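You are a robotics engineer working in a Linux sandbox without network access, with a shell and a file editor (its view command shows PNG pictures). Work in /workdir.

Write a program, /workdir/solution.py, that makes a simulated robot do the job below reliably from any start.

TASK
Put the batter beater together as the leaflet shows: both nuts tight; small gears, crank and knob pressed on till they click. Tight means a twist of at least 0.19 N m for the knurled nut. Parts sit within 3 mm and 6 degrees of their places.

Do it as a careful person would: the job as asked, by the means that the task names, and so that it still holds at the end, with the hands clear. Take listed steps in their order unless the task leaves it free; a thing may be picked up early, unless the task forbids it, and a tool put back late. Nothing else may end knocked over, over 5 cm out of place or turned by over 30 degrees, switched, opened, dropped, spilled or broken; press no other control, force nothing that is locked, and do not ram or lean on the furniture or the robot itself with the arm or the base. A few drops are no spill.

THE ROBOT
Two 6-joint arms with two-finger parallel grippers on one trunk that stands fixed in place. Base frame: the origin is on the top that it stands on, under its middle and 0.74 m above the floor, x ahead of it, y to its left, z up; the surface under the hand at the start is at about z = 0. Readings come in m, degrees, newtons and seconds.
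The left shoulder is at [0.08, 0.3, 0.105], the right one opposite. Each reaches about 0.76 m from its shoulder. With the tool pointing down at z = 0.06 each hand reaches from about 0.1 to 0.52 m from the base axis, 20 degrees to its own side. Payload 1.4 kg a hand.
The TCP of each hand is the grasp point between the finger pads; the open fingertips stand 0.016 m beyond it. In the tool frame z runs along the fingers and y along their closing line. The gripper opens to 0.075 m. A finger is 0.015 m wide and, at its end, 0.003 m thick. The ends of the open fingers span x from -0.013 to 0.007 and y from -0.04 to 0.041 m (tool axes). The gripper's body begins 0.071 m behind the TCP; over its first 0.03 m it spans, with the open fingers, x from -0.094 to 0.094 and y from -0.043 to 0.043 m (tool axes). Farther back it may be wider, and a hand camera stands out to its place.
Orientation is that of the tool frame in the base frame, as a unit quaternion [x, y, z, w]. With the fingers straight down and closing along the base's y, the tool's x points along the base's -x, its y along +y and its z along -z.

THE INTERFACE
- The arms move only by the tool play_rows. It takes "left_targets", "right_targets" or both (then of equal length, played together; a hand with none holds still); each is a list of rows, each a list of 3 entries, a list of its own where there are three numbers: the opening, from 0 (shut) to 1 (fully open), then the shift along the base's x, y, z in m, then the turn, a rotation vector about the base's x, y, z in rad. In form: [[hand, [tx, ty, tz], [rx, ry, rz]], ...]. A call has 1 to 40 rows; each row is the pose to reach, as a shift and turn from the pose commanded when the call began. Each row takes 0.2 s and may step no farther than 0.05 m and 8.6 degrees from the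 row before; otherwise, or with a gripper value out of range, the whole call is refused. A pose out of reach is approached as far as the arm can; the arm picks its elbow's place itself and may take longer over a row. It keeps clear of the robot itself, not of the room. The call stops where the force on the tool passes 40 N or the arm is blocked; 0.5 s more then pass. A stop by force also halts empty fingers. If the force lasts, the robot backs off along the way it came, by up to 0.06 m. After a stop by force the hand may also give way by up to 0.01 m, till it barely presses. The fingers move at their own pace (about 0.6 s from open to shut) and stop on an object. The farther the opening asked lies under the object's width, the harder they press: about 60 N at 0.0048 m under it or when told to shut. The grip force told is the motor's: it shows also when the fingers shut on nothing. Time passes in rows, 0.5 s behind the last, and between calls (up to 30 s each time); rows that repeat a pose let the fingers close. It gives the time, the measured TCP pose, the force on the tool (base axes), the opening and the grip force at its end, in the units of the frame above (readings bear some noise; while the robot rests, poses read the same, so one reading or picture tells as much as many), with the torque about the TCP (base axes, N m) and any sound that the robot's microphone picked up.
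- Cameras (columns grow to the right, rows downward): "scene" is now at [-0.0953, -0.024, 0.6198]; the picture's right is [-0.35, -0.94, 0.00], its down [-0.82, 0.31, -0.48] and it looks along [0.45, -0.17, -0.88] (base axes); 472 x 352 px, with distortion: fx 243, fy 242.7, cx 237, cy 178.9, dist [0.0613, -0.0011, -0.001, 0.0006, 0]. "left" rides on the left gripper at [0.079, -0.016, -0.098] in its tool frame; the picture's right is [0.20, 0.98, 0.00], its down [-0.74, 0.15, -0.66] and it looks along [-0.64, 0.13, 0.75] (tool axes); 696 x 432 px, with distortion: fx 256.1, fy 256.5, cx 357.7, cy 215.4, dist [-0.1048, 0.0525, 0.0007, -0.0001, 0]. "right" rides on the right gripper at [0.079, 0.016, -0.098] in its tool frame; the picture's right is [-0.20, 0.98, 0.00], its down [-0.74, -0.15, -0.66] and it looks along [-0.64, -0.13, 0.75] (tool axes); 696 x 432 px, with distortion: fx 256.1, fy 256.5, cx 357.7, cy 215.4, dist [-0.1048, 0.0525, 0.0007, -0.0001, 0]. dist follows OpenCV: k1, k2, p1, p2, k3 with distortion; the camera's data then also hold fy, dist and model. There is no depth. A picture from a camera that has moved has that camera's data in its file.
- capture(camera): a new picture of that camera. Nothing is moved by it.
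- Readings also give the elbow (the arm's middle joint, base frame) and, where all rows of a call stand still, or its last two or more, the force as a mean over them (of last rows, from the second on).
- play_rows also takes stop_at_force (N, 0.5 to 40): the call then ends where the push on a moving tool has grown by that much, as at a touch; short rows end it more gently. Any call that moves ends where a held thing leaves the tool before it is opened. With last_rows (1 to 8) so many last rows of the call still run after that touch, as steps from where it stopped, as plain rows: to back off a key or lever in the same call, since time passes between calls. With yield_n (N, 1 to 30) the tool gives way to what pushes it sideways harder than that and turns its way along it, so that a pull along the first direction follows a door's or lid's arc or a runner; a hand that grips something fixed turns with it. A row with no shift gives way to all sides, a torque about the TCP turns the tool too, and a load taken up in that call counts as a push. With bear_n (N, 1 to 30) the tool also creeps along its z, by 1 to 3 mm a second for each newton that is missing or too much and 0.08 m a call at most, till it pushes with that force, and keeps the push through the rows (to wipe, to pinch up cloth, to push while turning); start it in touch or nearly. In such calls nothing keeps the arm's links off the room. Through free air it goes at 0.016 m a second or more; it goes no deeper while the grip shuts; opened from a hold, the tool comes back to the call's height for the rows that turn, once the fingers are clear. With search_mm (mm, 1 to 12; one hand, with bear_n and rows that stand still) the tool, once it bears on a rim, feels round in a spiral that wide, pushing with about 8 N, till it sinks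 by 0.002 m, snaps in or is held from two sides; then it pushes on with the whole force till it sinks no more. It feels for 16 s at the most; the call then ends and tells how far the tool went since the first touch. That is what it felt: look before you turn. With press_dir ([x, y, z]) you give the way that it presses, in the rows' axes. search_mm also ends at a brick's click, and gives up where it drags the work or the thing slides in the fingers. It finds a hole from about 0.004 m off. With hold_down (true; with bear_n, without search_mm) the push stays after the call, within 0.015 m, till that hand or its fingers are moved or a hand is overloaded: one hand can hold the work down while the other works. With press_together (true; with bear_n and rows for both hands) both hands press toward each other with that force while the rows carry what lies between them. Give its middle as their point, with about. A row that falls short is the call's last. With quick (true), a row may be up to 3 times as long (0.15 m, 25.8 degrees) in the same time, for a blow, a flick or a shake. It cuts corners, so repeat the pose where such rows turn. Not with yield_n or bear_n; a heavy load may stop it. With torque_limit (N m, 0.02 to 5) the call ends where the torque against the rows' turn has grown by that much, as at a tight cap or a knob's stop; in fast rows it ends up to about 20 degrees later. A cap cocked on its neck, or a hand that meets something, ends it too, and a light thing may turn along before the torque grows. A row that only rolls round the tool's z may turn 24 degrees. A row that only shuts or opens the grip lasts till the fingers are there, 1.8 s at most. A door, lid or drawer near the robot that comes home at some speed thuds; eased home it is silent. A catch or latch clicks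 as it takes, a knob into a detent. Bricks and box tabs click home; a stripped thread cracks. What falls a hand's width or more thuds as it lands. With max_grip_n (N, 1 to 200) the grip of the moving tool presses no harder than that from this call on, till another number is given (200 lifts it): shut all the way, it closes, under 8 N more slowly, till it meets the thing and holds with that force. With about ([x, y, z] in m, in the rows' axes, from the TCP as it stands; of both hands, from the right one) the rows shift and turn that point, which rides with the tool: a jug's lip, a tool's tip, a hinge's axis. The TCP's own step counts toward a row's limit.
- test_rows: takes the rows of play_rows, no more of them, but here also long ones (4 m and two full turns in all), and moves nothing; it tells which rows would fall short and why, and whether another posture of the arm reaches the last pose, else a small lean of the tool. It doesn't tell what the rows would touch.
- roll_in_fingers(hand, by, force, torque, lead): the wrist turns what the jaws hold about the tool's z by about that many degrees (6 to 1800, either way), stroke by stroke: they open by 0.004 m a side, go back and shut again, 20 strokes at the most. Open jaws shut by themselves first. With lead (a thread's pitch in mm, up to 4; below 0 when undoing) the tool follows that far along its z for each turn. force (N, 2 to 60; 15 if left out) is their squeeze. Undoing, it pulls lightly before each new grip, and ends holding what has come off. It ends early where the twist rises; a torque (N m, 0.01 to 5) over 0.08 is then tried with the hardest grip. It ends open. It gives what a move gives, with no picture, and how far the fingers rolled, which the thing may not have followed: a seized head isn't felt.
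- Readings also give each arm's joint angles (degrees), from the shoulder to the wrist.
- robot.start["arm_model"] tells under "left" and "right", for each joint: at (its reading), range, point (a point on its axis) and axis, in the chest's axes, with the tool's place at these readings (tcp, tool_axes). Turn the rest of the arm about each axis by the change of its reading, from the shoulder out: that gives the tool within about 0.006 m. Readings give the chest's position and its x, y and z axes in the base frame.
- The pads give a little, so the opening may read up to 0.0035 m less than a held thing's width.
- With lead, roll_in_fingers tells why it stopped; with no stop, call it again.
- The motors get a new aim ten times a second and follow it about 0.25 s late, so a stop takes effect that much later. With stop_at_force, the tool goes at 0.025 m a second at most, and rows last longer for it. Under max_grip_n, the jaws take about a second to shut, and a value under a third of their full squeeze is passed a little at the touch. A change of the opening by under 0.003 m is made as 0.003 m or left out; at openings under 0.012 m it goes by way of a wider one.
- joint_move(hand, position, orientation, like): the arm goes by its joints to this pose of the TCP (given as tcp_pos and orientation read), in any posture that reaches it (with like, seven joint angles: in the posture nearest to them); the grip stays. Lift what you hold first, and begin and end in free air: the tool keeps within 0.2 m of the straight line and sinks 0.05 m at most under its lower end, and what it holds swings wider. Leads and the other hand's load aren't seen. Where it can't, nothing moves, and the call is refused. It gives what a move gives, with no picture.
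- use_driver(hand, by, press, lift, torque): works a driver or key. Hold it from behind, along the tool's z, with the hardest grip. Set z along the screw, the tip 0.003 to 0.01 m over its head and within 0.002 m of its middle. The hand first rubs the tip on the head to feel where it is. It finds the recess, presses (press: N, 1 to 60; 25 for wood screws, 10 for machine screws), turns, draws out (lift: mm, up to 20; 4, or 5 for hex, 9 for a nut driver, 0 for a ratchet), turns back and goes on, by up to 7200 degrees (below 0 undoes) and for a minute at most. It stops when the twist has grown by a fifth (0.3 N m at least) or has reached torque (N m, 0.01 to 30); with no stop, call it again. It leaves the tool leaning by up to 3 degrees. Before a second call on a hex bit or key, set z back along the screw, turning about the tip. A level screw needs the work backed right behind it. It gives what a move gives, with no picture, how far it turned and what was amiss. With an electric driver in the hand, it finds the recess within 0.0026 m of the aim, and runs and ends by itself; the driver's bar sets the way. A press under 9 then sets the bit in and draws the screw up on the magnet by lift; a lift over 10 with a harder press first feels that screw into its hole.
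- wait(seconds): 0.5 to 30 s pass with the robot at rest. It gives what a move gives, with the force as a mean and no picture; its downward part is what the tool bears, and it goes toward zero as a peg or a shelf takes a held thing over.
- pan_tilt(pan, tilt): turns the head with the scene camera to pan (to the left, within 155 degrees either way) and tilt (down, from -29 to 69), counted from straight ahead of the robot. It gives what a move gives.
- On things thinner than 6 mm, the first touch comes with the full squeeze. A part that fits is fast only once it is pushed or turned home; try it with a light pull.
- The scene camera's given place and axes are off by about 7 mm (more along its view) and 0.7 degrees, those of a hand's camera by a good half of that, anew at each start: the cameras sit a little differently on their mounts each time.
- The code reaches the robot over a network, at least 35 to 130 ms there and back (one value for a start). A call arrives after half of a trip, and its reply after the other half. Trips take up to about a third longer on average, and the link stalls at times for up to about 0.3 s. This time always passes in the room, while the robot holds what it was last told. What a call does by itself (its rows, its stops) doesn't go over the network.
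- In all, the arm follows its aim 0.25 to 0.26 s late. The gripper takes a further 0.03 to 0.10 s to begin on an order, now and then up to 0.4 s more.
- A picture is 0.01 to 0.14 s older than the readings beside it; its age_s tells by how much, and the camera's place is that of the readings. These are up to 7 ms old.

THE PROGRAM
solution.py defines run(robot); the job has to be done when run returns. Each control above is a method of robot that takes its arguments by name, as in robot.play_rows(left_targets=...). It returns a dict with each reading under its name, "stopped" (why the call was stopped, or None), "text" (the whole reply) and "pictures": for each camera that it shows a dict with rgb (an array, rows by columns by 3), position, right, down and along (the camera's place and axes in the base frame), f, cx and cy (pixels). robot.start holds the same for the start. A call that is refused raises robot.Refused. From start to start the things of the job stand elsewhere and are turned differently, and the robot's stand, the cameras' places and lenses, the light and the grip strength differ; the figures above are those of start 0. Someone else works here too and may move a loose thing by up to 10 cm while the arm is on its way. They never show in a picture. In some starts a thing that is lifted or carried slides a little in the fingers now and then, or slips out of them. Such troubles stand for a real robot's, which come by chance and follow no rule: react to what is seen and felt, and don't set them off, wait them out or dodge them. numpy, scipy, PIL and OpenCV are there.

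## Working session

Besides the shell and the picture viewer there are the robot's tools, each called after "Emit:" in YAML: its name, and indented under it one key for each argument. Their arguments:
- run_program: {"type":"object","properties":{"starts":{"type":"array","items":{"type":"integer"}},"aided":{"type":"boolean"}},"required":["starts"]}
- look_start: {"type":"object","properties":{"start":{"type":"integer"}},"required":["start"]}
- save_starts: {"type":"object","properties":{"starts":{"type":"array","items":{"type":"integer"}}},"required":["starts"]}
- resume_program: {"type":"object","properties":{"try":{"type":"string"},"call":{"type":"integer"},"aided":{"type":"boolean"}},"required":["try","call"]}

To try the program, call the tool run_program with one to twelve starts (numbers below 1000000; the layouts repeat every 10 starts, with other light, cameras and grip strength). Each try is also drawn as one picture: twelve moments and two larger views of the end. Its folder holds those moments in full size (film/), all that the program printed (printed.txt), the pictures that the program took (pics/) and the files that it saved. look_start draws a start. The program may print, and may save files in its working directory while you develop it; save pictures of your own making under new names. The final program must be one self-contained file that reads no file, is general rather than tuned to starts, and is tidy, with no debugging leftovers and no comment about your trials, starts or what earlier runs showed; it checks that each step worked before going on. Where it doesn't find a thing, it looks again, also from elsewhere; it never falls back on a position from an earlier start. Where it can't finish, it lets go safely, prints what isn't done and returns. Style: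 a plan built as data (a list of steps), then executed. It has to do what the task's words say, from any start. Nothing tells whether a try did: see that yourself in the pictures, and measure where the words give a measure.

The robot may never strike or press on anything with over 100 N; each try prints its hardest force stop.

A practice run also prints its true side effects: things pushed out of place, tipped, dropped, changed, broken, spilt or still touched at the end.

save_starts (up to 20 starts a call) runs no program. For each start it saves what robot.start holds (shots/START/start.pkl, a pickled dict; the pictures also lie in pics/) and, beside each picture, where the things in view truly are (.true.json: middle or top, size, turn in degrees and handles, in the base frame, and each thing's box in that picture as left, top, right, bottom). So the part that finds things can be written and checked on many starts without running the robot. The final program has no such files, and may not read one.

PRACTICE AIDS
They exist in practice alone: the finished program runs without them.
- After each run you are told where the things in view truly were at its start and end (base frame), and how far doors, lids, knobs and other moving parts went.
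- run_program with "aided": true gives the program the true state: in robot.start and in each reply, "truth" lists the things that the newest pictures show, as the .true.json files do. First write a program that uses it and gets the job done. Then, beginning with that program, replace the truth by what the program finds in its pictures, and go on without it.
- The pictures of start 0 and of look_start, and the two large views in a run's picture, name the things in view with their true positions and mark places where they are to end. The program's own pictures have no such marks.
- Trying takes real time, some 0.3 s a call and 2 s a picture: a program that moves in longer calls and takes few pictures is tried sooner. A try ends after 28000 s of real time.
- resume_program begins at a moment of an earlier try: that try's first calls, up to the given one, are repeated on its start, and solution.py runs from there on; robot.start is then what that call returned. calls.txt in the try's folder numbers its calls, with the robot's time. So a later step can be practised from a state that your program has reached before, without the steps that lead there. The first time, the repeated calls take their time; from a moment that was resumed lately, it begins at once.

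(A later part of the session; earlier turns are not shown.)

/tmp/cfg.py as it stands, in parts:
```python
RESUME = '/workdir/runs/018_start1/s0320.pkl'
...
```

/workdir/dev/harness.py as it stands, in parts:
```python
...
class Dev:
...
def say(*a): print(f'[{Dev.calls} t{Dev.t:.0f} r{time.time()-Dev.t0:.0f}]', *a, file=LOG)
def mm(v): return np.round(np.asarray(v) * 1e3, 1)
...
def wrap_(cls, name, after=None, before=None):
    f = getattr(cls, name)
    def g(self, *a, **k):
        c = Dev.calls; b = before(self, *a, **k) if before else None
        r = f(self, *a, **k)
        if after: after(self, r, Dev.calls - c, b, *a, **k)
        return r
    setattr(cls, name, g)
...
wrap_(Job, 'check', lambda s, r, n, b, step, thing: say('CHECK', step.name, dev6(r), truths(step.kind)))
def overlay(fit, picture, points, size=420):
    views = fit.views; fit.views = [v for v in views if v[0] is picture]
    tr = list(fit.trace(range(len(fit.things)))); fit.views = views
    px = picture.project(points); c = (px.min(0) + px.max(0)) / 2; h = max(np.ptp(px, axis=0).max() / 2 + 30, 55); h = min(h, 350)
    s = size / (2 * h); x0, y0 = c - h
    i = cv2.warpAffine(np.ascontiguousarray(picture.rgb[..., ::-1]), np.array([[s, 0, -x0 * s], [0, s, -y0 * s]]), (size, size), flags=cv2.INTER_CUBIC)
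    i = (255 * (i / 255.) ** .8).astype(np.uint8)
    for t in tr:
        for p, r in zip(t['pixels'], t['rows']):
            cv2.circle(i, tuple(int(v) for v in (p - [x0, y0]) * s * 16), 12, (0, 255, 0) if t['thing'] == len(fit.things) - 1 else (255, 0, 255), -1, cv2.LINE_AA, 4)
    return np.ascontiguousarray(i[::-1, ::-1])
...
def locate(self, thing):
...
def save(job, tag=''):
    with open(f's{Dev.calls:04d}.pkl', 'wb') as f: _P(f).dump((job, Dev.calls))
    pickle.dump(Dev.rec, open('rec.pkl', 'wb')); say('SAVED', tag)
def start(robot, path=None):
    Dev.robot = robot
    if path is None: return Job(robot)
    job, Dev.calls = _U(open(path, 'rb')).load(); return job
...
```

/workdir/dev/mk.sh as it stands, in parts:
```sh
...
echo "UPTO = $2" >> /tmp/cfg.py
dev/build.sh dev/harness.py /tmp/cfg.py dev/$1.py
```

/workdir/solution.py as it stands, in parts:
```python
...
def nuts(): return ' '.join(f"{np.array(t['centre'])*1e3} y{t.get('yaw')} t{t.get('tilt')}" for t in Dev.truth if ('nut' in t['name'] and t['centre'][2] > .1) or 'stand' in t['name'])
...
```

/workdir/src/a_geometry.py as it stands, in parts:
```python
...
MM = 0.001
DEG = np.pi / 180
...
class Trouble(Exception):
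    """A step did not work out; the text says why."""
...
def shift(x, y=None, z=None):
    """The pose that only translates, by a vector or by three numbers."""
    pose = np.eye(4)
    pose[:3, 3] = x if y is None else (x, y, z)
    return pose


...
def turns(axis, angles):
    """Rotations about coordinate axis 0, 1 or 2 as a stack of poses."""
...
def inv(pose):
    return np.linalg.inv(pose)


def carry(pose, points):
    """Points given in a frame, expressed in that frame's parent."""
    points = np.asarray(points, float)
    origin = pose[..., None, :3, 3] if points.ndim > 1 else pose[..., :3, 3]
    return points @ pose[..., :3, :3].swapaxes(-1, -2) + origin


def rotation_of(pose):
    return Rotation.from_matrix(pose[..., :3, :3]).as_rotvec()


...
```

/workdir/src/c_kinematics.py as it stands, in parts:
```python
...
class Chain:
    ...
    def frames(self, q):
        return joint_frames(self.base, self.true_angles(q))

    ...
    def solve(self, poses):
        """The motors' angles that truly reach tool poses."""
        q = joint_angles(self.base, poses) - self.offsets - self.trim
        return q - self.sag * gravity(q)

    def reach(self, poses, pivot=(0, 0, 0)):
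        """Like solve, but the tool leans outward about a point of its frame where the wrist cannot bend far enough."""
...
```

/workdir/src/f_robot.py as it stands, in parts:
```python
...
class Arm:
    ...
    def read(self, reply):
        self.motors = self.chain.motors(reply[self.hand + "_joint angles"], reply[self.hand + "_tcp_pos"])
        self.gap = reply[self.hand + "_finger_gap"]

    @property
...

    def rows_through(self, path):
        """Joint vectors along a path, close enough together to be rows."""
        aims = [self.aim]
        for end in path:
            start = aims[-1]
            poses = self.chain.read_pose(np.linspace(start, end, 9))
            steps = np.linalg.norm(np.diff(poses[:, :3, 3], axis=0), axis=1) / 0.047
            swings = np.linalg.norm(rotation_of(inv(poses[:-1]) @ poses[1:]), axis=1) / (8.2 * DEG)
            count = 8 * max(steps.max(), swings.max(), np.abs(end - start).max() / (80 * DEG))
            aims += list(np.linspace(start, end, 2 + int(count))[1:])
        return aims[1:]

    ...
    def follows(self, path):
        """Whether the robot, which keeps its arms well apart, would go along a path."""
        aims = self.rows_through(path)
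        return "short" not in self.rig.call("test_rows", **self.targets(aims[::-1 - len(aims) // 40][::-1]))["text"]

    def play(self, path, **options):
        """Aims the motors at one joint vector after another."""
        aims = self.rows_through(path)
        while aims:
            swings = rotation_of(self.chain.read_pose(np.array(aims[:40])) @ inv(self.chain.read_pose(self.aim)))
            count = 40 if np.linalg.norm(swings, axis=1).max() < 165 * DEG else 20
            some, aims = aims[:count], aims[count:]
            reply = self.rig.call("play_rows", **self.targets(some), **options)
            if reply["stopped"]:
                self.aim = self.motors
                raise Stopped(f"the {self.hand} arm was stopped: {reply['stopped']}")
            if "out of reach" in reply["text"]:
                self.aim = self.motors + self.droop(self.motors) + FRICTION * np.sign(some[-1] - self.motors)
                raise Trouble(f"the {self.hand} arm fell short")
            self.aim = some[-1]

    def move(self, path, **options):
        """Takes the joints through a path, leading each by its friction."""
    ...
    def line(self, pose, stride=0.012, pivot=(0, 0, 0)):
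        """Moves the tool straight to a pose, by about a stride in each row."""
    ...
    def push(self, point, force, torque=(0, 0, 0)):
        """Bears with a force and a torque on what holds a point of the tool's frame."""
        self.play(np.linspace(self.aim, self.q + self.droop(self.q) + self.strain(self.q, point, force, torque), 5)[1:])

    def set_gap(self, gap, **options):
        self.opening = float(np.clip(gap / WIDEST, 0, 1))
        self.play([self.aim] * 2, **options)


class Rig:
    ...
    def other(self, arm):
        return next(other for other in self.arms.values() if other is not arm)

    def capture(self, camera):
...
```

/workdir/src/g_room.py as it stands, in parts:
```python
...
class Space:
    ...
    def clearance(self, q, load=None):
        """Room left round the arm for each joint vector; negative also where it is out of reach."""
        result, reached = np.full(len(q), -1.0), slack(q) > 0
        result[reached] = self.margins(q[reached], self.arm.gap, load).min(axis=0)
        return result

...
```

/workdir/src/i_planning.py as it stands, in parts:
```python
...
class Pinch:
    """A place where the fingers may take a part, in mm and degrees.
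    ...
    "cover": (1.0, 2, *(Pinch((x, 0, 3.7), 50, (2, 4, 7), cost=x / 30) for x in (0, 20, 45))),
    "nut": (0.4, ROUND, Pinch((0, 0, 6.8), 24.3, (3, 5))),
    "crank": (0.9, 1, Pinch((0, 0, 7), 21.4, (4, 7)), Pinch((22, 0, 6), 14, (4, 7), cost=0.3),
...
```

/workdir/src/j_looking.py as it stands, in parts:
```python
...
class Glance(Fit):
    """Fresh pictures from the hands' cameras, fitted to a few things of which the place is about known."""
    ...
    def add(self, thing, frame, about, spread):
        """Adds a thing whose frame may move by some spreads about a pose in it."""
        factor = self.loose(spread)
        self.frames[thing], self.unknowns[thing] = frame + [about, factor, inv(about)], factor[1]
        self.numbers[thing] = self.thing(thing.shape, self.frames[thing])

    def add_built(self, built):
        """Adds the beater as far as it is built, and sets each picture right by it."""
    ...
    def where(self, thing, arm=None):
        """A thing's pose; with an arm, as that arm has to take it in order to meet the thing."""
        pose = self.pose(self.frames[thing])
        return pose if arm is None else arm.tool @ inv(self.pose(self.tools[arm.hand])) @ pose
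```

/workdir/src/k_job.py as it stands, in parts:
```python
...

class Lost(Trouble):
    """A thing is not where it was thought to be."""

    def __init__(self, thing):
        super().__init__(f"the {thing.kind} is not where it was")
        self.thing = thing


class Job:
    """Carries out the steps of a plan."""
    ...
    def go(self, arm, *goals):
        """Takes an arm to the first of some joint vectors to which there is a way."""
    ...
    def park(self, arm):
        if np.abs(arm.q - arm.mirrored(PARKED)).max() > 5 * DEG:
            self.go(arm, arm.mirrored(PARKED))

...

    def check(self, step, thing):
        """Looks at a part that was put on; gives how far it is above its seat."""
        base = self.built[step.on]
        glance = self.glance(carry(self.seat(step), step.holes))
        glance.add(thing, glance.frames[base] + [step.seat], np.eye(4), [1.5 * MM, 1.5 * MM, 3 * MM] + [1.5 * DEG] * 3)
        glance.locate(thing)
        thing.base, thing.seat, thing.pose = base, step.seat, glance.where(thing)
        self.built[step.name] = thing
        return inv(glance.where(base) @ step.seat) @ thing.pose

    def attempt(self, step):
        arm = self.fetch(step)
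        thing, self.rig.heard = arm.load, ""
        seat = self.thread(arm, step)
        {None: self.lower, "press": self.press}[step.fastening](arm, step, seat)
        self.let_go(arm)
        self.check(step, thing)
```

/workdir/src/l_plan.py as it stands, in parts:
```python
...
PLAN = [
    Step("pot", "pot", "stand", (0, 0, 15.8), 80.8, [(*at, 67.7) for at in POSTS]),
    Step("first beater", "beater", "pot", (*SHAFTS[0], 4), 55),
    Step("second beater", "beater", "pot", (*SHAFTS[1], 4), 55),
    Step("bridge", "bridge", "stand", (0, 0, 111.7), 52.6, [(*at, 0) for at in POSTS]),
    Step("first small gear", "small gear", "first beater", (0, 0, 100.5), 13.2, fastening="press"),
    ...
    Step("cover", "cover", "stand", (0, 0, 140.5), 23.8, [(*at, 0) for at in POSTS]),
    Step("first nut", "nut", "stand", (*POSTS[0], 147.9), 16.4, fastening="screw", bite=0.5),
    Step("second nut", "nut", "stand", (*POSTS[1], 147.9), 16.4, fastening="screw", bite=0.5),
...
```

```bash
cd /workdir; cut -c1-260 runs/020_start1/log.txt | uniq | grep -v "poise\|glance" | head -120
```

```text
[320 t0 r889] STEP cover
[323 t703 r901] TAKE cover left p30 w50.0 at [504.4 152.5  20.9] up 1.00
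[331 t715 r910]   dip 2x left -0.6 dq [ 0.    1.27  0.09  0.04  0.12 -0.13]
[332 t716 r911]   took gap 49.6 off [ 0.1 -0.1 -0.8] [-0.4  0.1  0.2]
[349 t746 r947]   dip 1x left 5.9 dq [ 0.09  1.4  -0.41  0.07  0.09  0.06]
[349 t746 r947]   height 21.8 of 23.8 [ 0.7  0.5 21.7] [-0.1  0.1  0.1]
[350 t749 r952]   rub () off [ 0.8 -0.2 -1. ]
[350 t749 r952]   height 15.9 of 23.8 [ 0.3  0.8 15.8] [-0.1  0.1  0.1]
[351 t751 r955]   height 3.0 of 23.8 [ 1.2 -0.1  2.1] [ 0.4 -0.6  0. ]
[352 t754 r962]   rub (-0.0,) off [ 0.3 -0.3  4. ]
[352 t754 r962]   height 2.1 of 23.8 [0.3 0.2 1.5] [ 0.5 -0.3  0. ]
[353 t756 r964]   push [-0. -0. -2.] () moved [-1.1 -0.4 -0.5] F [-1.1, 2.1, -1.0] M [0.03, -0.01, -0.03]
[357 t758 r968] CHECK cover [-0.8  0.2 -0.1] [-0.2 -0.  -0. ] cover[319, -69, 144]y-87.0t1
[357 t758 r968] SAVED cover
[357 t758 r968] STEP first nut
[359 t766 r974] TAKE nut right p20 w24.3 at [ 427.1 -491.6    5.9] up 1.00
[367 t780 r983]   dip 2x left -1.1 dq [ 0.05  1.1  -0.12  0.18  0.03 -0.01]
[368 t781 r985]   took gap 23.8 off [-1.7  0.1 -0.4] [ 0.3 -0.3  0.2]
[382 t813 r1035]   dip 1x left 1.0 dq [ 0.15  3.19 -0.03  0.09 -0.01  0.22]
[382 t813 r1035]   height 9.4 of 16.4 [-0.6  0.8  9.4] [-1.3 -0.8 -0.1]
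[382 t813 r1035] [319. -69.  82.] y-88.0 t0 [ 324. -161.  163.] y-80.0 t2
[384 t822 r1056] SAVED nut on tip
[384 t822 r1056]   height 9.1 of 16.4 [-0.6  0.7  9.1] [-1.3 -0.8 -0.1]
[384 t822 r1056] slack [  7.45  12.5   16.62  19.49  20.93  20.86  19.28  16.29  12.07   6.96   1.4   -4.14  -9.23 -21.67 -35.77] clear [    7.9     7.6     7.5     7.3     7.4     7.4     7.6     8.2     8.2     8.4     8.8 -1000.  -1000.  -1000.  -1000. ]
[384 t822 r1056] slack [ 9.58 14.61 18.71 21.57 23.01 22.94 21.37 18.38 14.18  9.09  3.55] clear [0.6 0.5 1.3 1.5 1.1 1.6 0.7 1.6 1.6 0.4 0.5]
[384 t822 r1056] stroke 45.0
[385 t825 r1063] stroke 0 turned 44 h 7.1 W [-8.59 -2.09 -7.6   0.97 -2.55 -0.41] M [-0.19, -0.26, 0.08] gap 23.6 grip 60.1 [319. -69.  82.] y-88.0 t0 [ 323. -161.  160.] y-127.0 t0
[386 t826 r1066]   push [0. 0. 5.] () moved [-1.   0.4 -1. ] F [-2.0, -1.2, -7.3] M [-0.05, -0.03, 0.01]
[386 t826 r1066]   height 6.2 of 16.4 [-0.8 -0.   6.2] [  0.3  -0.1 -44.3]
[387 t828 r1070]   push [-0. -0. -2.] () moved [ 0.9 -0.5  0.5] F [0.4, 0.6, 0.0] M [-0.06, -0.04, -0.01]
[387 t828 r1070]   height 6.7 of 16.4 [-0.2  0.8  6.7] [  0.3   0.1 -44.5]
[390 t831 r1075] seen h 6.9 [319. -69.  82.] y-88.0 t0 [ 323. -161.  160.] y-127.0 t0
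[392 t836 r1087] stroke 1 turned 45 h 8.2 W [-3.56  1.2  -4.68 -0.02 -1.1  -0.32] M [-0.01, 0.02, 0.06] gap 24.1 grip 13.7 [319. -69.  82.] y-88.0 t0 [ 323. -161.  160.] y-170.0 t0
[395 t839 r1092] seen h 6.7 [319. -69.  82.] y-88.0 t0 [ 323. -161.  160.] y-170.0 t0
[397 t844 r1102] stroke 2 turned 45 h 7.0 W [-5.27 -0.35 -3.43  0.3  -1.5  -0.29] M [0.02, 0.08, 0.05] gap 24.1 grip 15.0 [319. -69.  82.] y-88.0 t0 [ 323. -161.  160.] y145.0 t0
[400 t846 r1107] seen h 6.5 [319. -69.  82.] y-88.0 t0 [ 323. -161.  160.] y145.0 t0
[402 t851 r1120] stroke 3 turned 45 h 7.0 W [-5.5  -0.88 -4.14  0.47 -1.62 -0.24] M [0.01, 0.07, 0.08] gap 23.9 grip 14.6 [319. -69.  82.] y-88.0 t0 [ 323. -161.  160.] y103.0 t0
[405 t854 r1126] seen h 6.5 [319. -69.  82.] y-88.0 t0 [ 323. -161.  160.] y103.0 t0
[407 t859 r1141] stroke 4 turned 45 h 6.9 W [-7.06 -1.45 -5.13  0.65 -2.04 -0.3 ] M [0.06, 0.14, 0.03] gap 24.1 grip 15.0 [319. -69.  82.] y-88.0 t0 [ 323. -161.  159.] y58.0 t0
[411 t866 r1159] stroke 5 turned 45 h 7.0 W [-4.19  0.87 -2.42 -0.03 -1.17 -0.27] M [0.01, 0.06, 0.06] gap 23.8 grip 14.3 [319. -69.  82.] y-88.0 t0 [ 323. -161.  159.] y16.0 t0
[415 t873 r1178] stroke 6 turned 45 h 6.0 W [-3.52  0.24 -1.52  0.09 -0.95 -0.2 ] M [0.0, 0.03, 0.08] gap 24.3 grip 16.4 [319. -69.  82.] y-88.0 t0 [ 323. -161.  159.] y-29.0 t0
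[418 t876 r1184] seen h 6.0 [319. -69.  82.] y-88.0 t0 [ 323. -161.  159.] y-29.0 t0
[420 t881 r1197] stroke 7 turned 45 h 7.0 W [-3.98  0.14 -2.87  0.16 -1.15 -0.22] M [0.01, 0.12, 0.05] gap 23.8 grip 14.1 [319. -69.  82.] y-88.0 t0 [ 323. -161.  159.] y-73.0 t0
[424 t888 r1213] stroke 8 turned 45 h 5.1 W [-6.87  0.21 -3.7   0.22 -1.92 -0.36] M [-0.07, -0.01, 0.03] gap 24.3 grip 16.5 [319. -69.  82.] y-88.0 t0 [ 323. -161.  159.] y-117.0 t0
[428 t895 r1232] stroke 9 turned 45 h 6.7 W [-4.37 -0.79 -3.31  0.41 -1.28 -0.17] M [0.07, 0.14, 0.1] gap 23.8 grip 13.7 [319. -69.  82.] y-88.0 t0 [ 323. -161.  159.] y-162.0 t0
[431 t898 r1237] seen h 5.6 [319. -69.  82.] y-88.0 t0 [ 323. -161.  159.] y-162.0 t0
[433 t903 r1250] stroke 10 turned 45 h 6.3 W [-5.77 -0.05 -4.22  0.31 -1.68 -0.34] M [-0.07, 0.03, 0.02] gap 24.3 grip 15.3 [319. -69.  82.] y-88.0 t0 [ 323. -161.  159.] y154.0 t0
[437 t910 r1269] stroke 11 turned 45 h 5.3 W [-4.34  0.11 -2.35  0.16 -1.21 -0.2 ] M [-0.1, 0.07, 0.05] gap 23.8 grip 13.5 [319. -69.  82.] y-88.0 t0 [ 323. -161.  159.] y109.0 t0
[441 t917 r1287] stroke 12 turned 45 h 5.7 W [-8.59 -1.67 -6.31  0.8  -2.51 -0.38] M [0.03, 0.06, 0.09] gap 24.3 grip 16.1 [319. -69.  82.] y-88.0 t0 [ 323. -161.  158.] y63.0 t0
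[444 t920 r1293] seen h 5.3 [319. -69.  82.] y-88.0 t0 [ 323. -161.  158.] y63.0 t0
[446 t925 r1306] stroke 13 turned 45 h 5.7 W [-7.52 -0.73 -5.35  0.53 -2.17 -0.38] M [-0.1, -0.01, 0.07] gap 23.8 grip 14.0 [319. -69.  82.] y-88.0 t0 [ 323. -161.  158.] y19.0 t0
[450 t932 r1320] stroke 14 turned 45 h 4.8 W [-4.78 -0.55 -2.76  0.34 -1.35 -0.21] M [0.1, 0.07, 0.07] gap 24.3 grip 14.4 [319. -69.  82.] y-88.0 t0 [ 323. -161.  158.] y-25.0 t0
[454 t938 r1335] stroke 15 turned 45 h 5.4 W [-5.75 -0.86 -3.91  0.47 -1.65 -0.28] M [-0.01, 0.08, 0.04] gap 23.8 grip 14.3 [319. -69.  82.] y-88.0 t0 [ 323. -161.  158.] y-70.0 t0
[457 t941 r1342] seen h 4.9 [319. -69.  82.] y-88.0 t0 [ 323. -161.  158.] y-70.0 t0
[459 t946 r1360] stroke 16 turned 45 h 5.2 W [-6.78 -1.58 -4.7   0.66 -1.94 -0.32] M [0.0, 0.05, 0.07] gap 24.3 grip 13.9 [319. -69.  82.] y-88.0 t0 [ 323. -161.  158.] y-114.0 t0
[463 t953 r1378] stroke 17 turned 45 h 5.2 W [-5.75 -0.77 -3.93  0.42 -1.66 -0.25] M [-0.03, 0.06, 0.05] gap 23.8 grip 14.5 [319. -69.  82.] y-88.0 t0 [ 323. -161.  158.] y-160.0 t0
[467 t959 r1392] stroke 18 turned 45 h 5.2 W [-4.82 -0.3  -3.05  0.27 -1.37 -0.24] M [0.01, 0.1, 0.08] gap 24.3 grip 13.2 [319. -69.  82.] y-88.0 t0 [ 323. -161.  158.] y157.0 t0
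[470 t962 r1399] seen h 4.6 [319. -69.  82.] y-88.0 t0 [ 323. -161.  158.] y157.0 t0
[472 t967 r1412] stroke 19 turned 45 h 5.5 W [-5.64  0.03 -4.09  0.29 -1.63 -0.29] M [-0.07, 0.05, -0.01] gap 23.9 grip 15.1 [319. -69.  82.] y-88.0 t0 [ 323. -161.  158.] y111.0 t0
[476 t973 r1428] stroke 20 turned 45 h 5.1 W [-7.47 -1.22 -5.6   0.65 -2.18 -0.32] M [-0.03, 0.09, 0.07] gap 24.3 grip 15.7 [319. -69.  82.] y-88.0 t0 [ 323. -161.  157.] y67.0 t0
[480 t981 r1452] stroke 21 turned 45 h 4.8 W [-7.26 -0.55 -4.94  0.47 -2.08 -0.36] M [0.06, 0.05, 0.03] gap 23.9 grip 15.2 [319. -69.  82.] y-88.0 t0 [ 323. -161.  157.] y22.0 t0
[483 t984 r1459] seen h 4.2 [319. -69.  82.] y-88.0 t0 [ 323. -161.  157.] y22.0 t0
[485 t988 r1476] stroke 22 turned 45 h 4.9 W [-4.8  -0.84 -3.59  0.42 -1.41 -0.18] M [0.06, 0.11, 0.08] gap 24.1 grip 15.4 [319. -69.  82.] y-88.0 t0 [ 323. -161.  157.] y-22.0 t0
[489 t995 r1497] stroke 23 turned 45 h 4.6 W [-6.32 -1.05 -4.57  0.54 -1.84 -0.3 ] M [0.0, 0.04, 0.06] gap 24.1 grip 10.9 [319. -69.  82.] y-88.0 t0 [ 323. -161.  157.] y-68.0 t0
[493 t1003 r1524] stroke 24 turned 45 h 4.7 W [-4.09 -0.83 -3.12  0.41 -1.21 -0.17] M [0.06, 0.04, 0.07] gap 24.1 grip 15.3 [319. -69.  82.] y-88.0 t0 [ 323. -161.  157.] y-112.0 t0
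[496 t1006 r1531] seen h 3.7 [319. -69.  82.] y-88.0 t0 [ 323. -161.  157.] y-112.0 t0
[498 t1010 r1548] stroke 25 turned 45 h 4.9 W [-6.78 -0.15 -5.08  0.38 -1.96 -0.33] M [-0.1, -0.02, 0.08] gap 23.9 grip 15.0 [319. -69.  82.] y-88.0 t0 [ 323. -161.  157.] y-157.0 t0
[502 t1017 r1573] stroke 26 turned 45 h 5.2 W [-6.12 -0.74 -4.9   0.49 -1.78 -0.28] M [-0.03, -0.02, 0.06] gap 24.1 grip 15.0 [319. -69.  82.] y-88.0 t0 [ 323. -161.  157.] y159.0 t0
[506 t1024 r1598] stroke 27 turned 45 h 3.9 W [-6.64 -1.02 -4.66  0.57 -1.91 -0.31] M [-0.01, 0.02, 0.07] gap 23.9 grip 10.3 [319. -69.  82.] y-88.0 t0 [ 323. -161.  157.] y111.0 t0
[509 t1027 r1606] seen h 3.3 [319. -69.  82.] y-88.0 t0 [ 323. -161.  157.] y111.0 t0
[511 t1032 r1627] stroke 28 turned 45 h 4.2 W [-6.7  -1.38 -5.21  0.66 -1.96 -0.33] M [-0.01, 0.02, 0.03] gap 24.1 grip 15.0 [319. -69.  82.] y-88.0 t0 [ 323. -161.  156.] y68.0 t0
[515 t1040 r1653] stroke 29 turned 45 h 2.7 W [-5.74 -1.99 -3.68  0.7  -1.64 -0.22] M [-0.02, 0.01, 0.06] gap 23.9 grip 15.4 [319. -69.  82.] y-88.0 t0 [ 323. -161.  156.] y21.0 t0
[519 t1046 r1674] stroke 30 turned 45 h 2.4 W [-6.05 -0.75 -3.47  0.44 -1.71 -0.27] M [0.05, 0.1, 0.1] gap 24.3 grip 15.7 [319. -69.  82.] y-88.0 t0 [ 323. -161.  156.] y-22.0 t0
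[522 t1050 r1682] seen h 3.0 [319. -69.  82.] y-88.0 t0 [ 323. -161.  156.] y-22.0 t0
[524 t1054 r1702] stroke 31 turned 45 h 3.1 W [-4.98 -1.04 -3.38  0.45 -1.45 -0.27] M [0.02, 0.05, 0.04] gap 24.1 grip 8.8 [319. -69.  82.] y-88.0 t0 [ 323. -161.  156.] y-68.0 t0
[528 t1062 r1725] stroke 32 turned 45 h 3.4 W [-4.65 -0.23 -3.37  0.29 -1.38 -0.28] M [0.1, 0.03, 0.08] gap 24.3 grip 11.0 [319. -69.  82.] y-88.0 t0 [ 323. -161.  156.] y-111.0 t0
[532 t1068 r1746] stroke 33 turned 45 h 3.2 W [-3.94 -2.04 -3.25  0.68 -1.21 -0.13] M [0.06, 0.13, 0.05] gap 23.9 grip 14.8 [319. -69.  82.] y-88.0 t0 [ 323. -161.  156.] y-156.0 t0
[535 t1071 r1754] seen h 2.7 [319. -69.  82.] y-88.0 t0 [ 323. -161.  156.] y-156.0 t0
[537 t1076 r1771] stroke 34 turned 45 h 3.0 W [-6.12 -1.05 -4.18  0.52 -1.76 -0.28] M [0.06, 0.08, 0.1] gap 24.1 grip 11.6 [319. -69.  82.] y-88.0 t0 [ 323. -161.  156.] y161.0 t0
[541 t1083 r1793] stroke 35 turned 45 h 2.5 W [-3.89  0.25 -1.91  0.11 -1.07 -0.26] M [0.05, 0.07, 0.05] gap 24.1 grip 14.7 [319. -69.  82.] y-88.0 t0 [ 323. -161.  156.] y115.0 t0
[545 t1091 r1819] stroke 36 turned 45 h 3.7 W [-6.55 -1.14 -5.03  0.58 -1.91 -0.32] M [-0.01, -0.02, 0.02] gap 23.9 grip 14.3 [319. -69.  82.] y-88.0 t0 [ 323. -161.  155.] y72.0 t0
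[548 t1094 r1827] seen h 2.2 [319. -69.  82.] y-88.0 t0 [ 323. -161.  155.] y72.0 t0
[550 t1098 r1843] stroke 37 turned 45 h 3.6 W [-8.04 -0.67 -6.12  0.55 -2.33 -0.42] M [0.02, 0.1, 0.06] gap 24.1 grip 14.8 [319. -69.  82.] y-88.0 t0 [ 323. -161.  155.] y28.0 t0
[554 t1104 r1865] stroke 38 turned 45 h 3.0 W [-8.24 -1.37 -6.18  0.73 -2.38 -0.36] M [-0.03, -0.03, 0.05] gap 23.8 grip 14.5 [319. -69.  82.] y-88.0 t0 [ 323. -161.  155.] y-14.0 t0
[558 t1112 r1892] stroke 39 turned 45 h 1.9 W [-10.03  -1.93  -6.8    0.91  -2.86  -0.43] M [-0.05, 0.0, 0.1] gap 24.3 grip 16.2 [319. -69.  82.] y-88.0 t0 [ 323. -161.  155.] y-58.0 t0
[561 t1115 r1900] seen h 1.8 [319. -69.  82.] y-88.0 t0 [ 323. -161.  155.] y-58.0 t0
[563 t1120 r1924] stroke 40 turned 45 h 2.5 W [-8.07 -1.44 -5.99  0.72 -2.35 -0.36] M [0.05, 0.08, 0.03] gap 23.8 grip 14.3 [319. -69.  82.] y-88.0 t0 [ 323. -161.  155.] y-102.0 t0
[567 t1127 r1946] stroke 41 turned 45 h 1.4 W [-6.84 -1.48 -4.29  0.61 -1.95 -0.26] M [-0.08, 0.01, 0.06] gap 24.3 grip 16.0 [319. -69.  82.] y-88.0 t0 [ 323. -161.  155.] y-147.0 t0
[571 t1134 r1971] stroke 42 turned 45 h 3.0 W [-4.46 -0.43 -3.42  0.32 -1.3  -0.21] M [0.04, 0.13, 0.04] gap 23.8 grip 16.8 [319. -69.  82.] y-88.0 t0 [ 323. -161.  155.] y168.0 t0
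[574 t1137 r1979] seen h 1.4 [319. -69.  82.] y-88.0 t0 [ 323. -161.  155.] y168.0 t0
[576 t1143 r2003] stroke 43 turned 45 h 2.7 W [-7.5  -1.2  -5.93  0.64 -2.21 -0.37] M [0.01, 0.05, 0.04] gap 24.1 grip 15.3 [319. -69.  82.] y-88.0 t0 [ 323. -161.  155.] y125.0 t0
[580 t1150 r2027] stroke 44 turned 45 h 2.3 W [-5.37 -0.93 -4.31  0.49 -1.62 -0.25] M [-0.07, 0.06, 0.05] gap 23.8 grip 15.3 [319. -69.  82.] y-88.0 t0 [ 323. -161.  155.] y79.0 t0
[583 t1155 r2037] SAVED run down
[585 t1158 r2049]   push [0. 0. 0.] (array([-0. , -0. , -0.1]),) moved [0.  0.5 0.4] F [1.5, 0.0, -0.1] M [0.03, -0.13, 0.03]
[586 t1158 r2050] torque 0.1 turned [ 0.12 -0.06 -0.08] W [ 0.94  0.61  0.7  -0.18  0.26 -0.03] [319. -69.  82.] y-88.0 t0 [ 323. -161.  154.] y79.0 t0
[587 t1159 r2057]   push [0. 0. 0.] (array([-0. , -0. , -0.2]),) moved [ 0.3 -0.5  0.4] F [1.6, 0.5, 1.4] M [0.05, -0.15, -0.02]
[588 t1159 r2059] torque 0.2 turned [-0.01  0.   -0.21] W [-0.09  0.19 -0.1  -0.03 -0.02 -0.16] [319. -69.  82.] y-88.0 t0 [ 323. -161.  154.] y79.0 t0
[589 t1160 r2066]   push [0. 0. 0.] (array([-0. , -0. , -0.3]),) moved [-0.   0.3  0.1] F [1.1, 1.0, 1.0] M [0.0, -0.19, 0.03]
[590 t1160 r2068] torque 0.3 turned [-0.   0.1 -0.5] W [ 0.31  0.21  0.46 -0.07  0.1  -0.18] [319. -69.  82.] y-88.0 t0 [ 323. -161.  154.] y78.0 t0
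[591 t1162 r2075]   push [0. 0. 0.] (array([-0. , -0. , -0.4]),) moved [0.  0.1 0.1] F [-0.2, -0.5, 0.3] M [0.07, -0.11, 0.08]
[592 t1162 r2076] torque 0.4 turned [-0.07  0.18 -0.85] W [ 0.01 -0.33  0.07  0.06  0.02 -0.21] [319. -69.  82.] y-88.0 t0 [ 323. -161.  154.] y77.0 t0
[593 t1163 r2084]   push [0. 0. 0.] (array([-0. , -0. , -0.5]),) moved [ 0.1 -0.   0.3] F [-0.1, 0.5, 0.1] M [0.06, -0.36, 0.08]
[594 t1163 r2085] torque 0.5 turned [-0.    0.22 -1.12] W [ 0.12 -0.17  0.19  0.    0.05 -0.26] [319. -69.  82.] y-88.0 t0 [ 323. -161.  154.] y76.0 t0
[595 t1165 r2093]   push [0. 0. 0.] (array([-0.  , -0.  , -0.65]),) moved [ 0.1 -0.2  0.3] F [-0.9, 0.1, 0.8] M [0.08, -0.42, 0.07]
[596 t1165 r2094] torque 0.65 turned [-0.07  0.33 -1.9 ] W [ 0.34  0.06  0.42 -0.06  0.13 -0.27] [319. -69.  82.] y-88.0 t0 [ 323. -161.  154.] y74.0 t0
[597 t1166 r2101]   push [0. 0. 0.] (array([-0. , -0. , -0.8]),) moved [-0.   0.3  0.3] F [-0.7, 1.4, 0.9] M [-0.01, -0.31, 0.05]
[598 t1166 r2103] torque 0.8 turned [-0.11  0.51 -2.92] W [ 0.89 -1.42  0.34  0.21  0.24 -0.17] [319. -69.  82.] y-88.0 t0 [ 323. -161.  154.] y72.0 t0
[599 t1168 r2110]   push [0. 0. 0.] (array([-0., -0., -1.]),) moved [ 0.4  0.4 -0. ] F [-2.4, 1.1, -0.1] M [0.06, -0.4, 0.07]
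[600 t1168 r2112] torque 1 turned [-0.03  0.75 -3.74] W [ 0.36 -1.45  0.34  0.2   0.12 -0.26] [319. -69.  82.] y-88.0 t0 [ 323. -161.  154.] y68.0 t0
[601 t1169 r2119]   push [0. 0. 0.] (array([-0. , -0. , -1.3]),) moved [0.2 0.1 0.3] F [-2.1, 1.2, -0.7] M [0.0, -0.47, 0.07]
[602 t1169 r2121] torque 1.3 turned [-0.09  1.01 -5.33] W [ 0.96 -1.61  0.64  0.19  0.28 -0.25] [319. -69.  82.] y-88.0 t0 [ 323. -161.  154.] y63.0 t0
[603 t1171 r2128]   push [0. 0. 0.] (array([-0. , -0. , -1.6]),) moved [0.1 0.3 0.3] F [-1.2, 2.6, 0.1] M [-0.04, -0.49, 0.07]
[604 t1171 r2130] torque 1.6 turned [-0.05  1.33 -7.32] W [ 1.48 -2.57  0.82  0.32  0.42 -0.17] [319. -69.  82.] y-88.0 t0 [ 323. -161.  154.] y56.0 t0
```

```bash
cd /workdir
python3 - <<'E'
p='src/f_robot.py'; s=open(p).read()
s=s.replace('''    def rows_through(self, path):''','''    def rows_through(self, path, pace=1):''')
s=s.replace('''np.abs(end - start).max() / (80 * DEG))
''','''np.abs(end - start).max() / (80 * DEG)) / pace
''')
s=s.replace('''        aims = self.rows_through(path)
        while aims:''','''        aims = self.rows_through(path, 2 if options.get("quick") else 1)
        while aims:''')
s=s.replace('''            count = 40 if np.linalg.norm(swings, axis=1).max() < 165 * DEG else 20
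''','''            count = np.argmax(np.r_[np.linalg.norm(swings, axis=1) > 160 * DEG, True])
''')
s=s.replace('''        self.gap = reply[self.hand + "_finger_gap"]
''','''        self.gap, self.twist = reply[self.hand + "_finger_gap"], reply[self.hand + "_moment"][2]
''')
open(p,'w').write(s)

p='src/i_planning.py'; s=open(p).read()
s=s.replace('Pinch((0, 0, 6.8), 24.3, (3, 5))','Pinch((0, 0, 7.6), 24.3, (3,))')
open(p,'w').write(s)

p='src/k_job.py'; s=open(p).read()
s=s.replace('''    def check(self, step, thing):''','''    def stroke(self, arm, seat):
        """The angles through which an arm can turn what it holds clockwise on a seat."""
        angles, space = np.arange(0, 211, 7.5) * DEG, self.room.space(arm)
        poses = seat @ turns(2, -angles) @ arm.grasp.pose
        free = np.min([space.clearance(arm.chain.solve(shift(rise * Z) @ poses)) for rise in (0, THREAD)], axis=0) > 0
        return angles[:max(np.argmin(np.r_[free[4:], False]) + 4, 5)]

    def nut_height(self, arm, step, thing, height):
        """Looks at a nut on its post; gives its seat as the arm has to take it, and how far it is above that."""
        base = self.built[step.on]
        glance = Glance(self.rig, [self.rig.capture(arm.hand)], carry(self.seat(step), step.holes))
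        glance.add_built(list(self.built.values()))
        glance.add(thing, glance.frames[base] + [step.seat @ shift(height * Z)], np.eye(4), [0.4 * MM, 0.4 * MM, 1.5 * MM, DEG, DEG, 0])
        if glance.locate(thing) < 0.3:
            raise Lost(thing)
        return glance.where(base, arm) @ step.seat, (inv(glance.where(base) @ step.seat) @ glance.where(thing))[2, 3]

    def screw(self, arm, step, seat):
        """Runs a nut down stroke by stroke, with a grip so light that it would slip before it did harm, and tightens it."""
        thing, grasp, height, snug = arm.load, arm.grasp, THREAD, False
        arm.line(shift((THREAD - 1 * MM) * Z) @ seat @ inv(thing.grip), 5 * MM, grasp.touch)
        self.park(self.rig.other(arm))
        angles = self.stroke(arm, seat)
        for _ in range(int(3 * THREAD / PITCH * 2 * np.pi / angles[-1])):
            arm.set_gap(grasp.span + 11 * MM)
            path = arm.chain.reach(shift(height * Z) @ seat @ turns(2, -angles) @ grasp.pose, grasp.touch)
            arm.move(path[np.abs(path - arm.q).sum(axis=1).argmin()::-2], quick=True)
            seat, height = self.nut_height(arm, step, thing, height)
            poses = shift(height * Z) @ seat @ turns(2, -angles) @ grasp.pose
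            arm.line(poses[0], pivot=grasp.touch)
            if snug and height < 2 * MM:
                return self.tighten(arm, step)
            arm.set_gap(0, max_grip_n=15)
            poses[:, 2, 3] -= np.minimum(angles / (30 * DEG), 1) * 2 * MM
            try:
                arm.move(arm.chain.reach(poses[1:], grasp.touch), torque_limit=0.15)
                snug = arm.twist > 0.2
            except Stopped:
                snug = True
            height = max(height - PITCH * angles[-1] / (2 * np.pi), 0)
        raise Trouble(f"the {step.name} does not run down")

    def tighten(self, arm, step):
        arm.set_gap(0, max_grip_n=200)
        for _ in range(12):
            before = arm.tool
            arm.push(arm.grasp.touch, np.zeros(3), -TIGHT * Z)
            if rotation_of(before @ inv(arm.tool))[2] < 0.4 * DEG:
                return
        raise Trouble(f"the {step.name} does not get tight")

    def check(self, step, thing):''')
s=s.replace('"press": self.press}','"press": self.press, "screw": self.screw}')
s=s.replace('''

class Lost(''','''THREAD, PITCH, TIGHT = 7 * MM, 1 * MM, 0.6


class Lost(''')
open(p,'w').write(s)
p='src/l_plan.py'; s=open(p).read()
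s=s.replace('16.4, fastening="screw", bite=0.5)','16.4, fastening="screw")')
open(p,'w').write(s)
p='dev/harness.py'; s=open(p).read()
s=s.replace("def overlay(fit","""def nuts(): return ' '.join(f"z{t['centre'][2]*1e3:.0f} y{t.get('yaw')} t{t.get('tilt')}" for t in Dev.truth if ('nut' in t['name'] and t['centre'][2] > .1) or 'stand' in t['name'])
wrap_(Job, 'nut_height', lambda s, r, n, b, arm, *a: say(f'  nut h {mm(r[1])} twist before {b} {nuts()}'), lambda s, arm, *a: getattr(Dev, 'tw', None))
wrap_(Job, 'stroke', lambda s, r, n, b, *a: say(f'  stroke {r[-1]/DEG:.0f}'))
wrap_(Arm, 'set_gap', before=lambda s, *a, **k: setattr(Dev, 'tw', Dev.last[s.hand + '_moment'][2] if hasattr(Dev, 'last') else None))
def overlay(fit""")
open(p,'w').write(s)
E
cat > dev/ex13.py <<'E'
_tighten = Job.tighten
def tighten(job, arm, step):
    save(job, 'snug'); _tighten(job, arm, step)
    if 'second' in step.name: return
    for tq in (.7, .8, .9, 1, 1.1, 1.2, 1.35, 1.5):
        t0 = arm.tool; arm.push(arm.grasp.touch, np.zeros(3), -tq * Z); job.rig.capture(arm.hand)
        say(f'torque {tq} turned {rotation_of(arm.tool @ inv(t0))[2]/DEG:.1f}', nuts())
        if 'crack' in job.rig.heard: break
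Job.tighten = tighten
def run(robot):
    job = start(robot, RESUME)
    try:
        for step in PLAN:
            if step.name not in job.built and step.name != 'second nut': say('STEP', step.name); job.attempt(step); save(job, step.name)
    except Exception:
        say(traceback.format_exc()); save(job); print('failed')
E
dev/mk.sh ex13 0 018_start1/s0320; cat > dev/lg.sh <<'E'
#!/bin/bash
# lg.sh run [exclude-regex] : compact log
cut -c1-${W:-150} /workdir/runs/$1/log.txt | uniq | grep -v '^ *\(File\|\^\|~\|return\|r = \|Traceback\|try:\)' | grep -Ev "${2:-poise|glance}" | sed 's/ t[0-9]* r[0-9]*\]/]/; s/  */ /g'
E
chmod +x dev/lg.sh
```

```text
(no output)
```

Emit:
resume_program:
  try: "018_start1"
  call: 320
  aided: true

```text
start 1: the program ran to its end; ended at 1209 s after 273 calls; force stops 0; side effects: none; picture: runs/021_start1/film.png
truly, at the start (base frame, m): beater stand middle [0.319, -0.069, 0.082], turned -88.0 degrees; beating pot middle [0.271, 0.236, 0.043], turned -119.0 degrees; gear bridge middle [0.432, 0.155, 0.029], turned -90.0 degrees; drive gear middle [0.488, -0.143, 0.023], turned -82.0 degrees; gear cover middle [0.508, 0.155, 0.021], turned -90.0 degrees; wire beater middle [0.359, -0.479, 0.057], turned -35.0 degrees; spacer sleeve middle [0.496, -0.01, 0.011], turned -13.0 degrees; wire beater middle [0.49, -0.48, 0.057], turned -90.0 degrees; spacer sleeve middle [0.461, -0.022, 0.011], turned 178.0 degrees; crank arm middle [0.299, -0.283, 0.017], turned 18.0 degrees; crank knob middle [0.273, -0.392, 0.02], turned 3.0 degrees; small gear middle [0.193, -0.224, 0.009], turned 82.0 degrees; knurled nut middle [0.431, -0.487, 0.006], turned 161.0 degrees; small gear middle [0.154, -0.032, 0.009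], turned -40.0 degrees; knurled nut middle [0.202, -0.364, 0.006], turned 43.0 degrees; short divider middle [0.288, -0.602, 0.051], turned 0.0 degrees
truly, at the end (base frame, m): beater stand middle [0.319, -0.069, 0.082], turned -88.0 degrees; beating pot middle [0.32, -0.069, 0.059], turned -88.0 degrees; gear bridge middle [0.319, -0.069, 0.123], turned -88.0 degrees; drive gear middle [0.32, -0.069, 0.142], turned -77.0 degrees; gear cover middle [0.32, -0.068, 0.144], turned -88.0 degrees; wire beater middle [0.321, -0.101, 0.077], turned 31.0 degrees; spacer sleeve middle [0.316, 0.022, 0.13], turned -24.0 degrees; wire beater middle [0.319, -0.037, 0.077], turned -41.0 degrees; spacer sleeve middle [0.323, -0.16, 0.13], turned 122.0 degrees; crank arm middle [0.325, -0.096, 0.17], turned -79.0 degrees; crank knob middle [0.273, -0.392, 0.02], turned 3.0 degrees; small gear middle [0.319, -0.037, 0.13], turned 21.0 degrees; knurled nut middle [0.323, -0.161, 0.154], turned -132.0 degrees; small gear middle [0.321, -0.101, 0.13], turned -98.0 degrees; knurled nut middle [0.202, -0.364, 0.006], turned 43.0 degrees; beater parts board middle [0.373, -0.318, 0.018], turned -90.0 degrees
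failed
```

```bash
cd /workdir; dev/lg.sh 021_start1 | sed -n '/STEP first nut/,$p' | head -110
```

```text
[354] STEP first nut
[356] TAKE nut right p20 w24.3 at [ 427.1 -491.6 5.9] up 1.00
[364] dip 2x left 0.5 dq [-0.08 0.98 0.05 -0.08 0.02 -0.01]
[365] took gap 23.6 off [ 0.2 0. -0.2] [0.2 0.1 0.1]
[378] dip 1x left 1.4 dq [ 0. 2.97 0.02 -0.05 0.08 0.11]
[378] height 9.8 of 16.4 [0.1 1. 9.8] [-0.8 0. -0.1]
[381] stroke 135
[384] nut h 7.0 twist before -0.01 z82 y-88.0 t0 z160 y-93.0 t0
[390] nut h 6.6 twist before 0.07 z82 y-88.0 t0 z160 y131.0 t0
[396] nut h 6.2 twist before 0.0 z82 y-88.0 t0 z159 y1.0 t0
[402] nut h 5.8 twist before 0.08 z82 y-88.0 t0 z159 y-133.0 t0
[408] nut h 5.4 twist before 0.04 z82 y-88.0 t0 z159 y93.0 t0
[414] nut h 5.2 twist before 0.03 z82 y-88.0 t0 z158 y-40.0 t0
[420] nut h 4.8 twist before 0.05 z82 y-88.0 t0 z158 y-176.0 t0
[426] nut h 4.3 twist before 0.02 z82 y-88.0 t0 z157 y50.0 t0
[432] nut h 3.9 twist before 0.06 z82 y-88.0 t0 z157 y-85.0 t0
[438] nut h 3.5 twist before 0.06 z82 y-88.0 t0 z157 y143.0 t0
[444] nut h 3.2 twist before 0.02 z82 y-88.0 t0 z156 y7.0 t0
[450] nut h 2.8 twist before 0.0 z82 y-88.0 t0 z156 y-123.0 t0
[456] nut h 2.5 twist before 0.08 z82 y-88.0 t0 z156 y102.0 t0
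[462] nut h 1.9 twist before 0.08 z82 y-88.0 t0 z155 y-28.0 t0
[468] nut h 1.7 twist before 0.09 z82 y-88.0 t0 z155 y-162.0 t0
[474] nut h 1.3 twist before 0.04 z82 y-88.0 t0 z154 y64.0 t0
[480] nut h 0.8 twist before 0.03 z82 y-88.0 t0 z154 y-68.0 t0
[486] nut h 0.9 twist before 0.14 z82 y-88.0 t0 z154 y-116.0 t0
[489] TEXT play_rows stopped in row 3 (right hand): the torque grew by the amount asked; the commanded pose is now the measured one
[490] TEXT play_rows 
[492] nut h 1.0 twist before -0.01 z82 y-88.0 t0 z154 y-116.0 t0
[493] SAVED snug
[495] push [0. 0. 0.] (array([-0. , -0. , -0.6]),) moved [-0.3 -0.1 -0.1] F [0.9, -0.2, -2.0] M [0.09, -0.22, 0.17]
[496] push [0. 0. 0.] (array([-0. , -0. , -0.6]),) moved [ 0. -0.1 0. ] F [-1.0, 0.5, -3.4] M [0.02, -0.31, 0.17]
[497] push [0. 0. 0.] (array([-0. , -0. , -0.6]),) moved [ 0. 0. -0.] F [-0.1, -0.9, -2.7] M [0.13, -0.27, 0.15]
[498] push [0. 0. 0.] (array([-0. , -0. , -0.6]),) moved [-0. 0. 0.] F [-1.6, 1.0, -1.0] M [-0.15, -0.22, 0.21]
[499] push [0. 0. 0.] (array([-0. , -0. , -0.6]),) moved [ 0. 0.1 -0. ] F [0.1, 0.2, -2.2] M [-0.06, -0.27, 0.19]
[500] push [0. 0. 0.] (array([-0. , -0. , -0.6]),) moved [-0. -0. 0.1] F [-0.2, 1.4, -1.5] M [-0.14, -0.25, 0.21]
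[501] push [0. 0. 0.] (array([-0. , -0. , -0.6]),) moved [ 0. -0. -0.] F [0.5, 0.8, -1.9] M [-0.03, -0.26, 0.19]
[502] push [0. 0. 0.] (array([-0. , -0. , -0.6]),) moved [-0.1 0.1 -0. ] F [-0.3, 0.5, -0.9] M [0.0, -0.35, 0.15]
[503] push [0. 0. 0.] (array([-0. , -0. , -0.6]),) moved [ 0.1 -0.1 0. ] F [-0.3, 0.9, -1.1] M [-0.01, -0.37, 0.2]
[504] push [0. 0. 0.] (array([-0. , -0. , -0.6]),) moved [ 0. -0. -0.] F [-0.1, 1.8, -1.2] M [-0.02, -0.36, 0.22]
[505] push [0. 0. 0.] (array([-0. , -0. , -0.7]),) moved [-0.1 0.1 0.1] F [-1.0, 0.1, -2.9] M [0.0, -0.36, 0.21]
[506] torque 0.7 turned -0.9 z82 y-88.0 t0 z154 y-120.0 t0
[507] push [0. 0. 0.] (array([-0. , -0. , -0.8]),) moved [0.2 0.3 0.4] F [-1.1, 0.6, -2.4] M [-0.04, -0.36, 0.21]
[508] torque 0.8 turned -1.4 z82 y-88.0 t0 z154 y-122.0 t0
[509] push [0. 0. 0.] (array([-0. , -0. , -0.9]),) moved [0.1 0.3 0.3] F [0.2, 1.8, -0.7] M [-0.02, -0.36, 0.21]
[510] torque 0.9 turned -1.9 z82 y-88.0 t0 z154 y-123.0 t0
[511] push [0. 0. 0.] (array([-0., -0., -1.]),) moved [0.1 0.3 0.1] F [-0.5, 1.2, -2.0] M [-0.09, -0.37, 0.21]
[512] torque 1 turned -2.3 z82 y-88.0 t0 z154 y-125.0 t0
[513] push [0. 0. 0.] (array([-0. , -0. , -1.1]),) moved [0.4 0.4 0. ] F [-0.7, 1.1, -2.0] M [-0.06, -0.44, 0.26]
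[514] torque 1.1 turned -3.0 z82 y-88.0 t0 z154 y-127.0 t0
[515] push [0. 0. 0.] (array([-0. , -0. , -1.2]),) moved [0.4 0.2 0.2] F [0.8, 1.8, -0.4] M [-0.13, -0.29, 0.29]
[516] torque 1.2 turned -3.6 z82 y-88.0 t0 z154 y-130.0 t0
[517] push [0. 0. 0.] (array([-0. , -0. , -1.35]),) moved [-0.2 -0.3 0. ] F [-2.8, 1.8, -4.3] M [-0.13, -0.42, 0.14]
[518] torque 1.35 turned -4.8 z82 y-88.0 t0 z154 y-130.0 t0
[519] push [0. 0. 0.] (array([-0. , -0. , -1.5]),) moved [-0.1 -0.2 -0.2] F [0.0, 2.4, -1.4] M [-0.11, -0.41, 0.28]
[520] torque 1.5 turned -5.3 z82 y-88.0 t0 z154 y-132.0 t0
[521] push [-0. -0. -2.] () moved [0.1 0.7 0.1] F [-0.3, 0.5, 0.5] M [-0.14, -0.22, 0.0]
[525] CHECK first nut [ 0.5 -0.5 1.5] [0.3 0.9 0. ] nut[323, -161, 154]y-132.0t0
[525] SAVED first nut
[525] STEP crank
[525] TAKE crank right p50 w5.8 at [ 294.6 -287.4 17.7] up 0.03
[534] dip 3x left 2.8 dq [ 0.13 1.92 -0.5 0.59 0.11 0.11]
[535] took gap 5.5 off [-1. 0.1 2.4] [ 0.2 -0.1 0.4]
[537] PUT DOWN [189.9 -42. 0. ] [ 0. 0. 154.3]
[542] push [-0. -0. -2.] () moved [-0.4 -0.2 -0.3] F [0.4, 0.5, 1.4] M [-0.01, -0.02, 0.05]
[544] TAKE crank right p-20 w21.4 at [165. -30. 14.9] up 1.00
[553] dip 3x left 1.7 dq [ 0.42 1.53 -0.24 0.34 0.09 -0.01]
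[554] took gap 19.9 off [ 0.6 -0. 2.1] [-0.2 -0.1 0.4]
[570] dip 1x left 3.6 dq [ 0.27 2.43 -0.02 0.09 -0.34 0.09]
[570] height 4.8 of 9.2 [-1.7 0.2 4.8] [-1.2 -0.1 0. ]
[571] push [-0. -0. -6.] () moved [ 1.5 -1.9 -2.1] F [1.0, 1.3, 3.6] M [0.07, 0.0, -0.04]
[572] push [ -0. -0. -11.] () moved [-1.8 1.1 -0.4] F [-2.1, 0.3, 6.5] M [0.16, -0.11, -0.01]
[573] push [ -0. -0. -16.] () moved [-0.8 0.5 0.3] F [-0.9, -0.5, 13.0] M [0.15, -0.17, -0.03]
[574] push [ -0. -0. -21.] () moved [-0.2 0.4 -0.1] F [-1.3, -0.1, 16.4] M [0.23, -0.13, -0.01]
[575] TEXT play_rows heard: snap
[575] push [ -0. -0. -26.] () moved [-1.6 0.8 -2.2] F [0.3, -0.5, 21.1] M [0.27, -0.05, -0.09]
[575] height 0.3 of 9.2 [-3. -2.4 0.3] [-1.9 -0.5 1.1]
[576] TEXT play_rows 
[576] push [-0. -0. -2.] () moved [ 1.8 -0.9 0.3] F [-0.5, -1.1, 0.1] M [0.01, -0.02, 0.03]
[580] CHECK crank [0.1 1.2 0.6] [1.5 0.1 0.7] arm[325, -96, 170]y-79.0t0
[580] SAVED crank
[580] STEP knob
[582] TAKE knob right p-50 w17.6 at [ 268.7 -397.2 19.2] up 0.11
[590] dip 1x left -1.9 dq [-0.04 2.95 0.08 0.01 0.02 -0. ]
[593] Traceback (most recent call last):
 if step.name not in job.built and step.name != 'second nut': say('STEP', step.name); job.attempt(step); save(job, step.name)
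 arm = self.fetch(step)
 self.take(way.arm, thing, way.grasp)
 raise Lost(thing)
<run_path>.Lost: the knob is not where it was

[593] SAVED 
```

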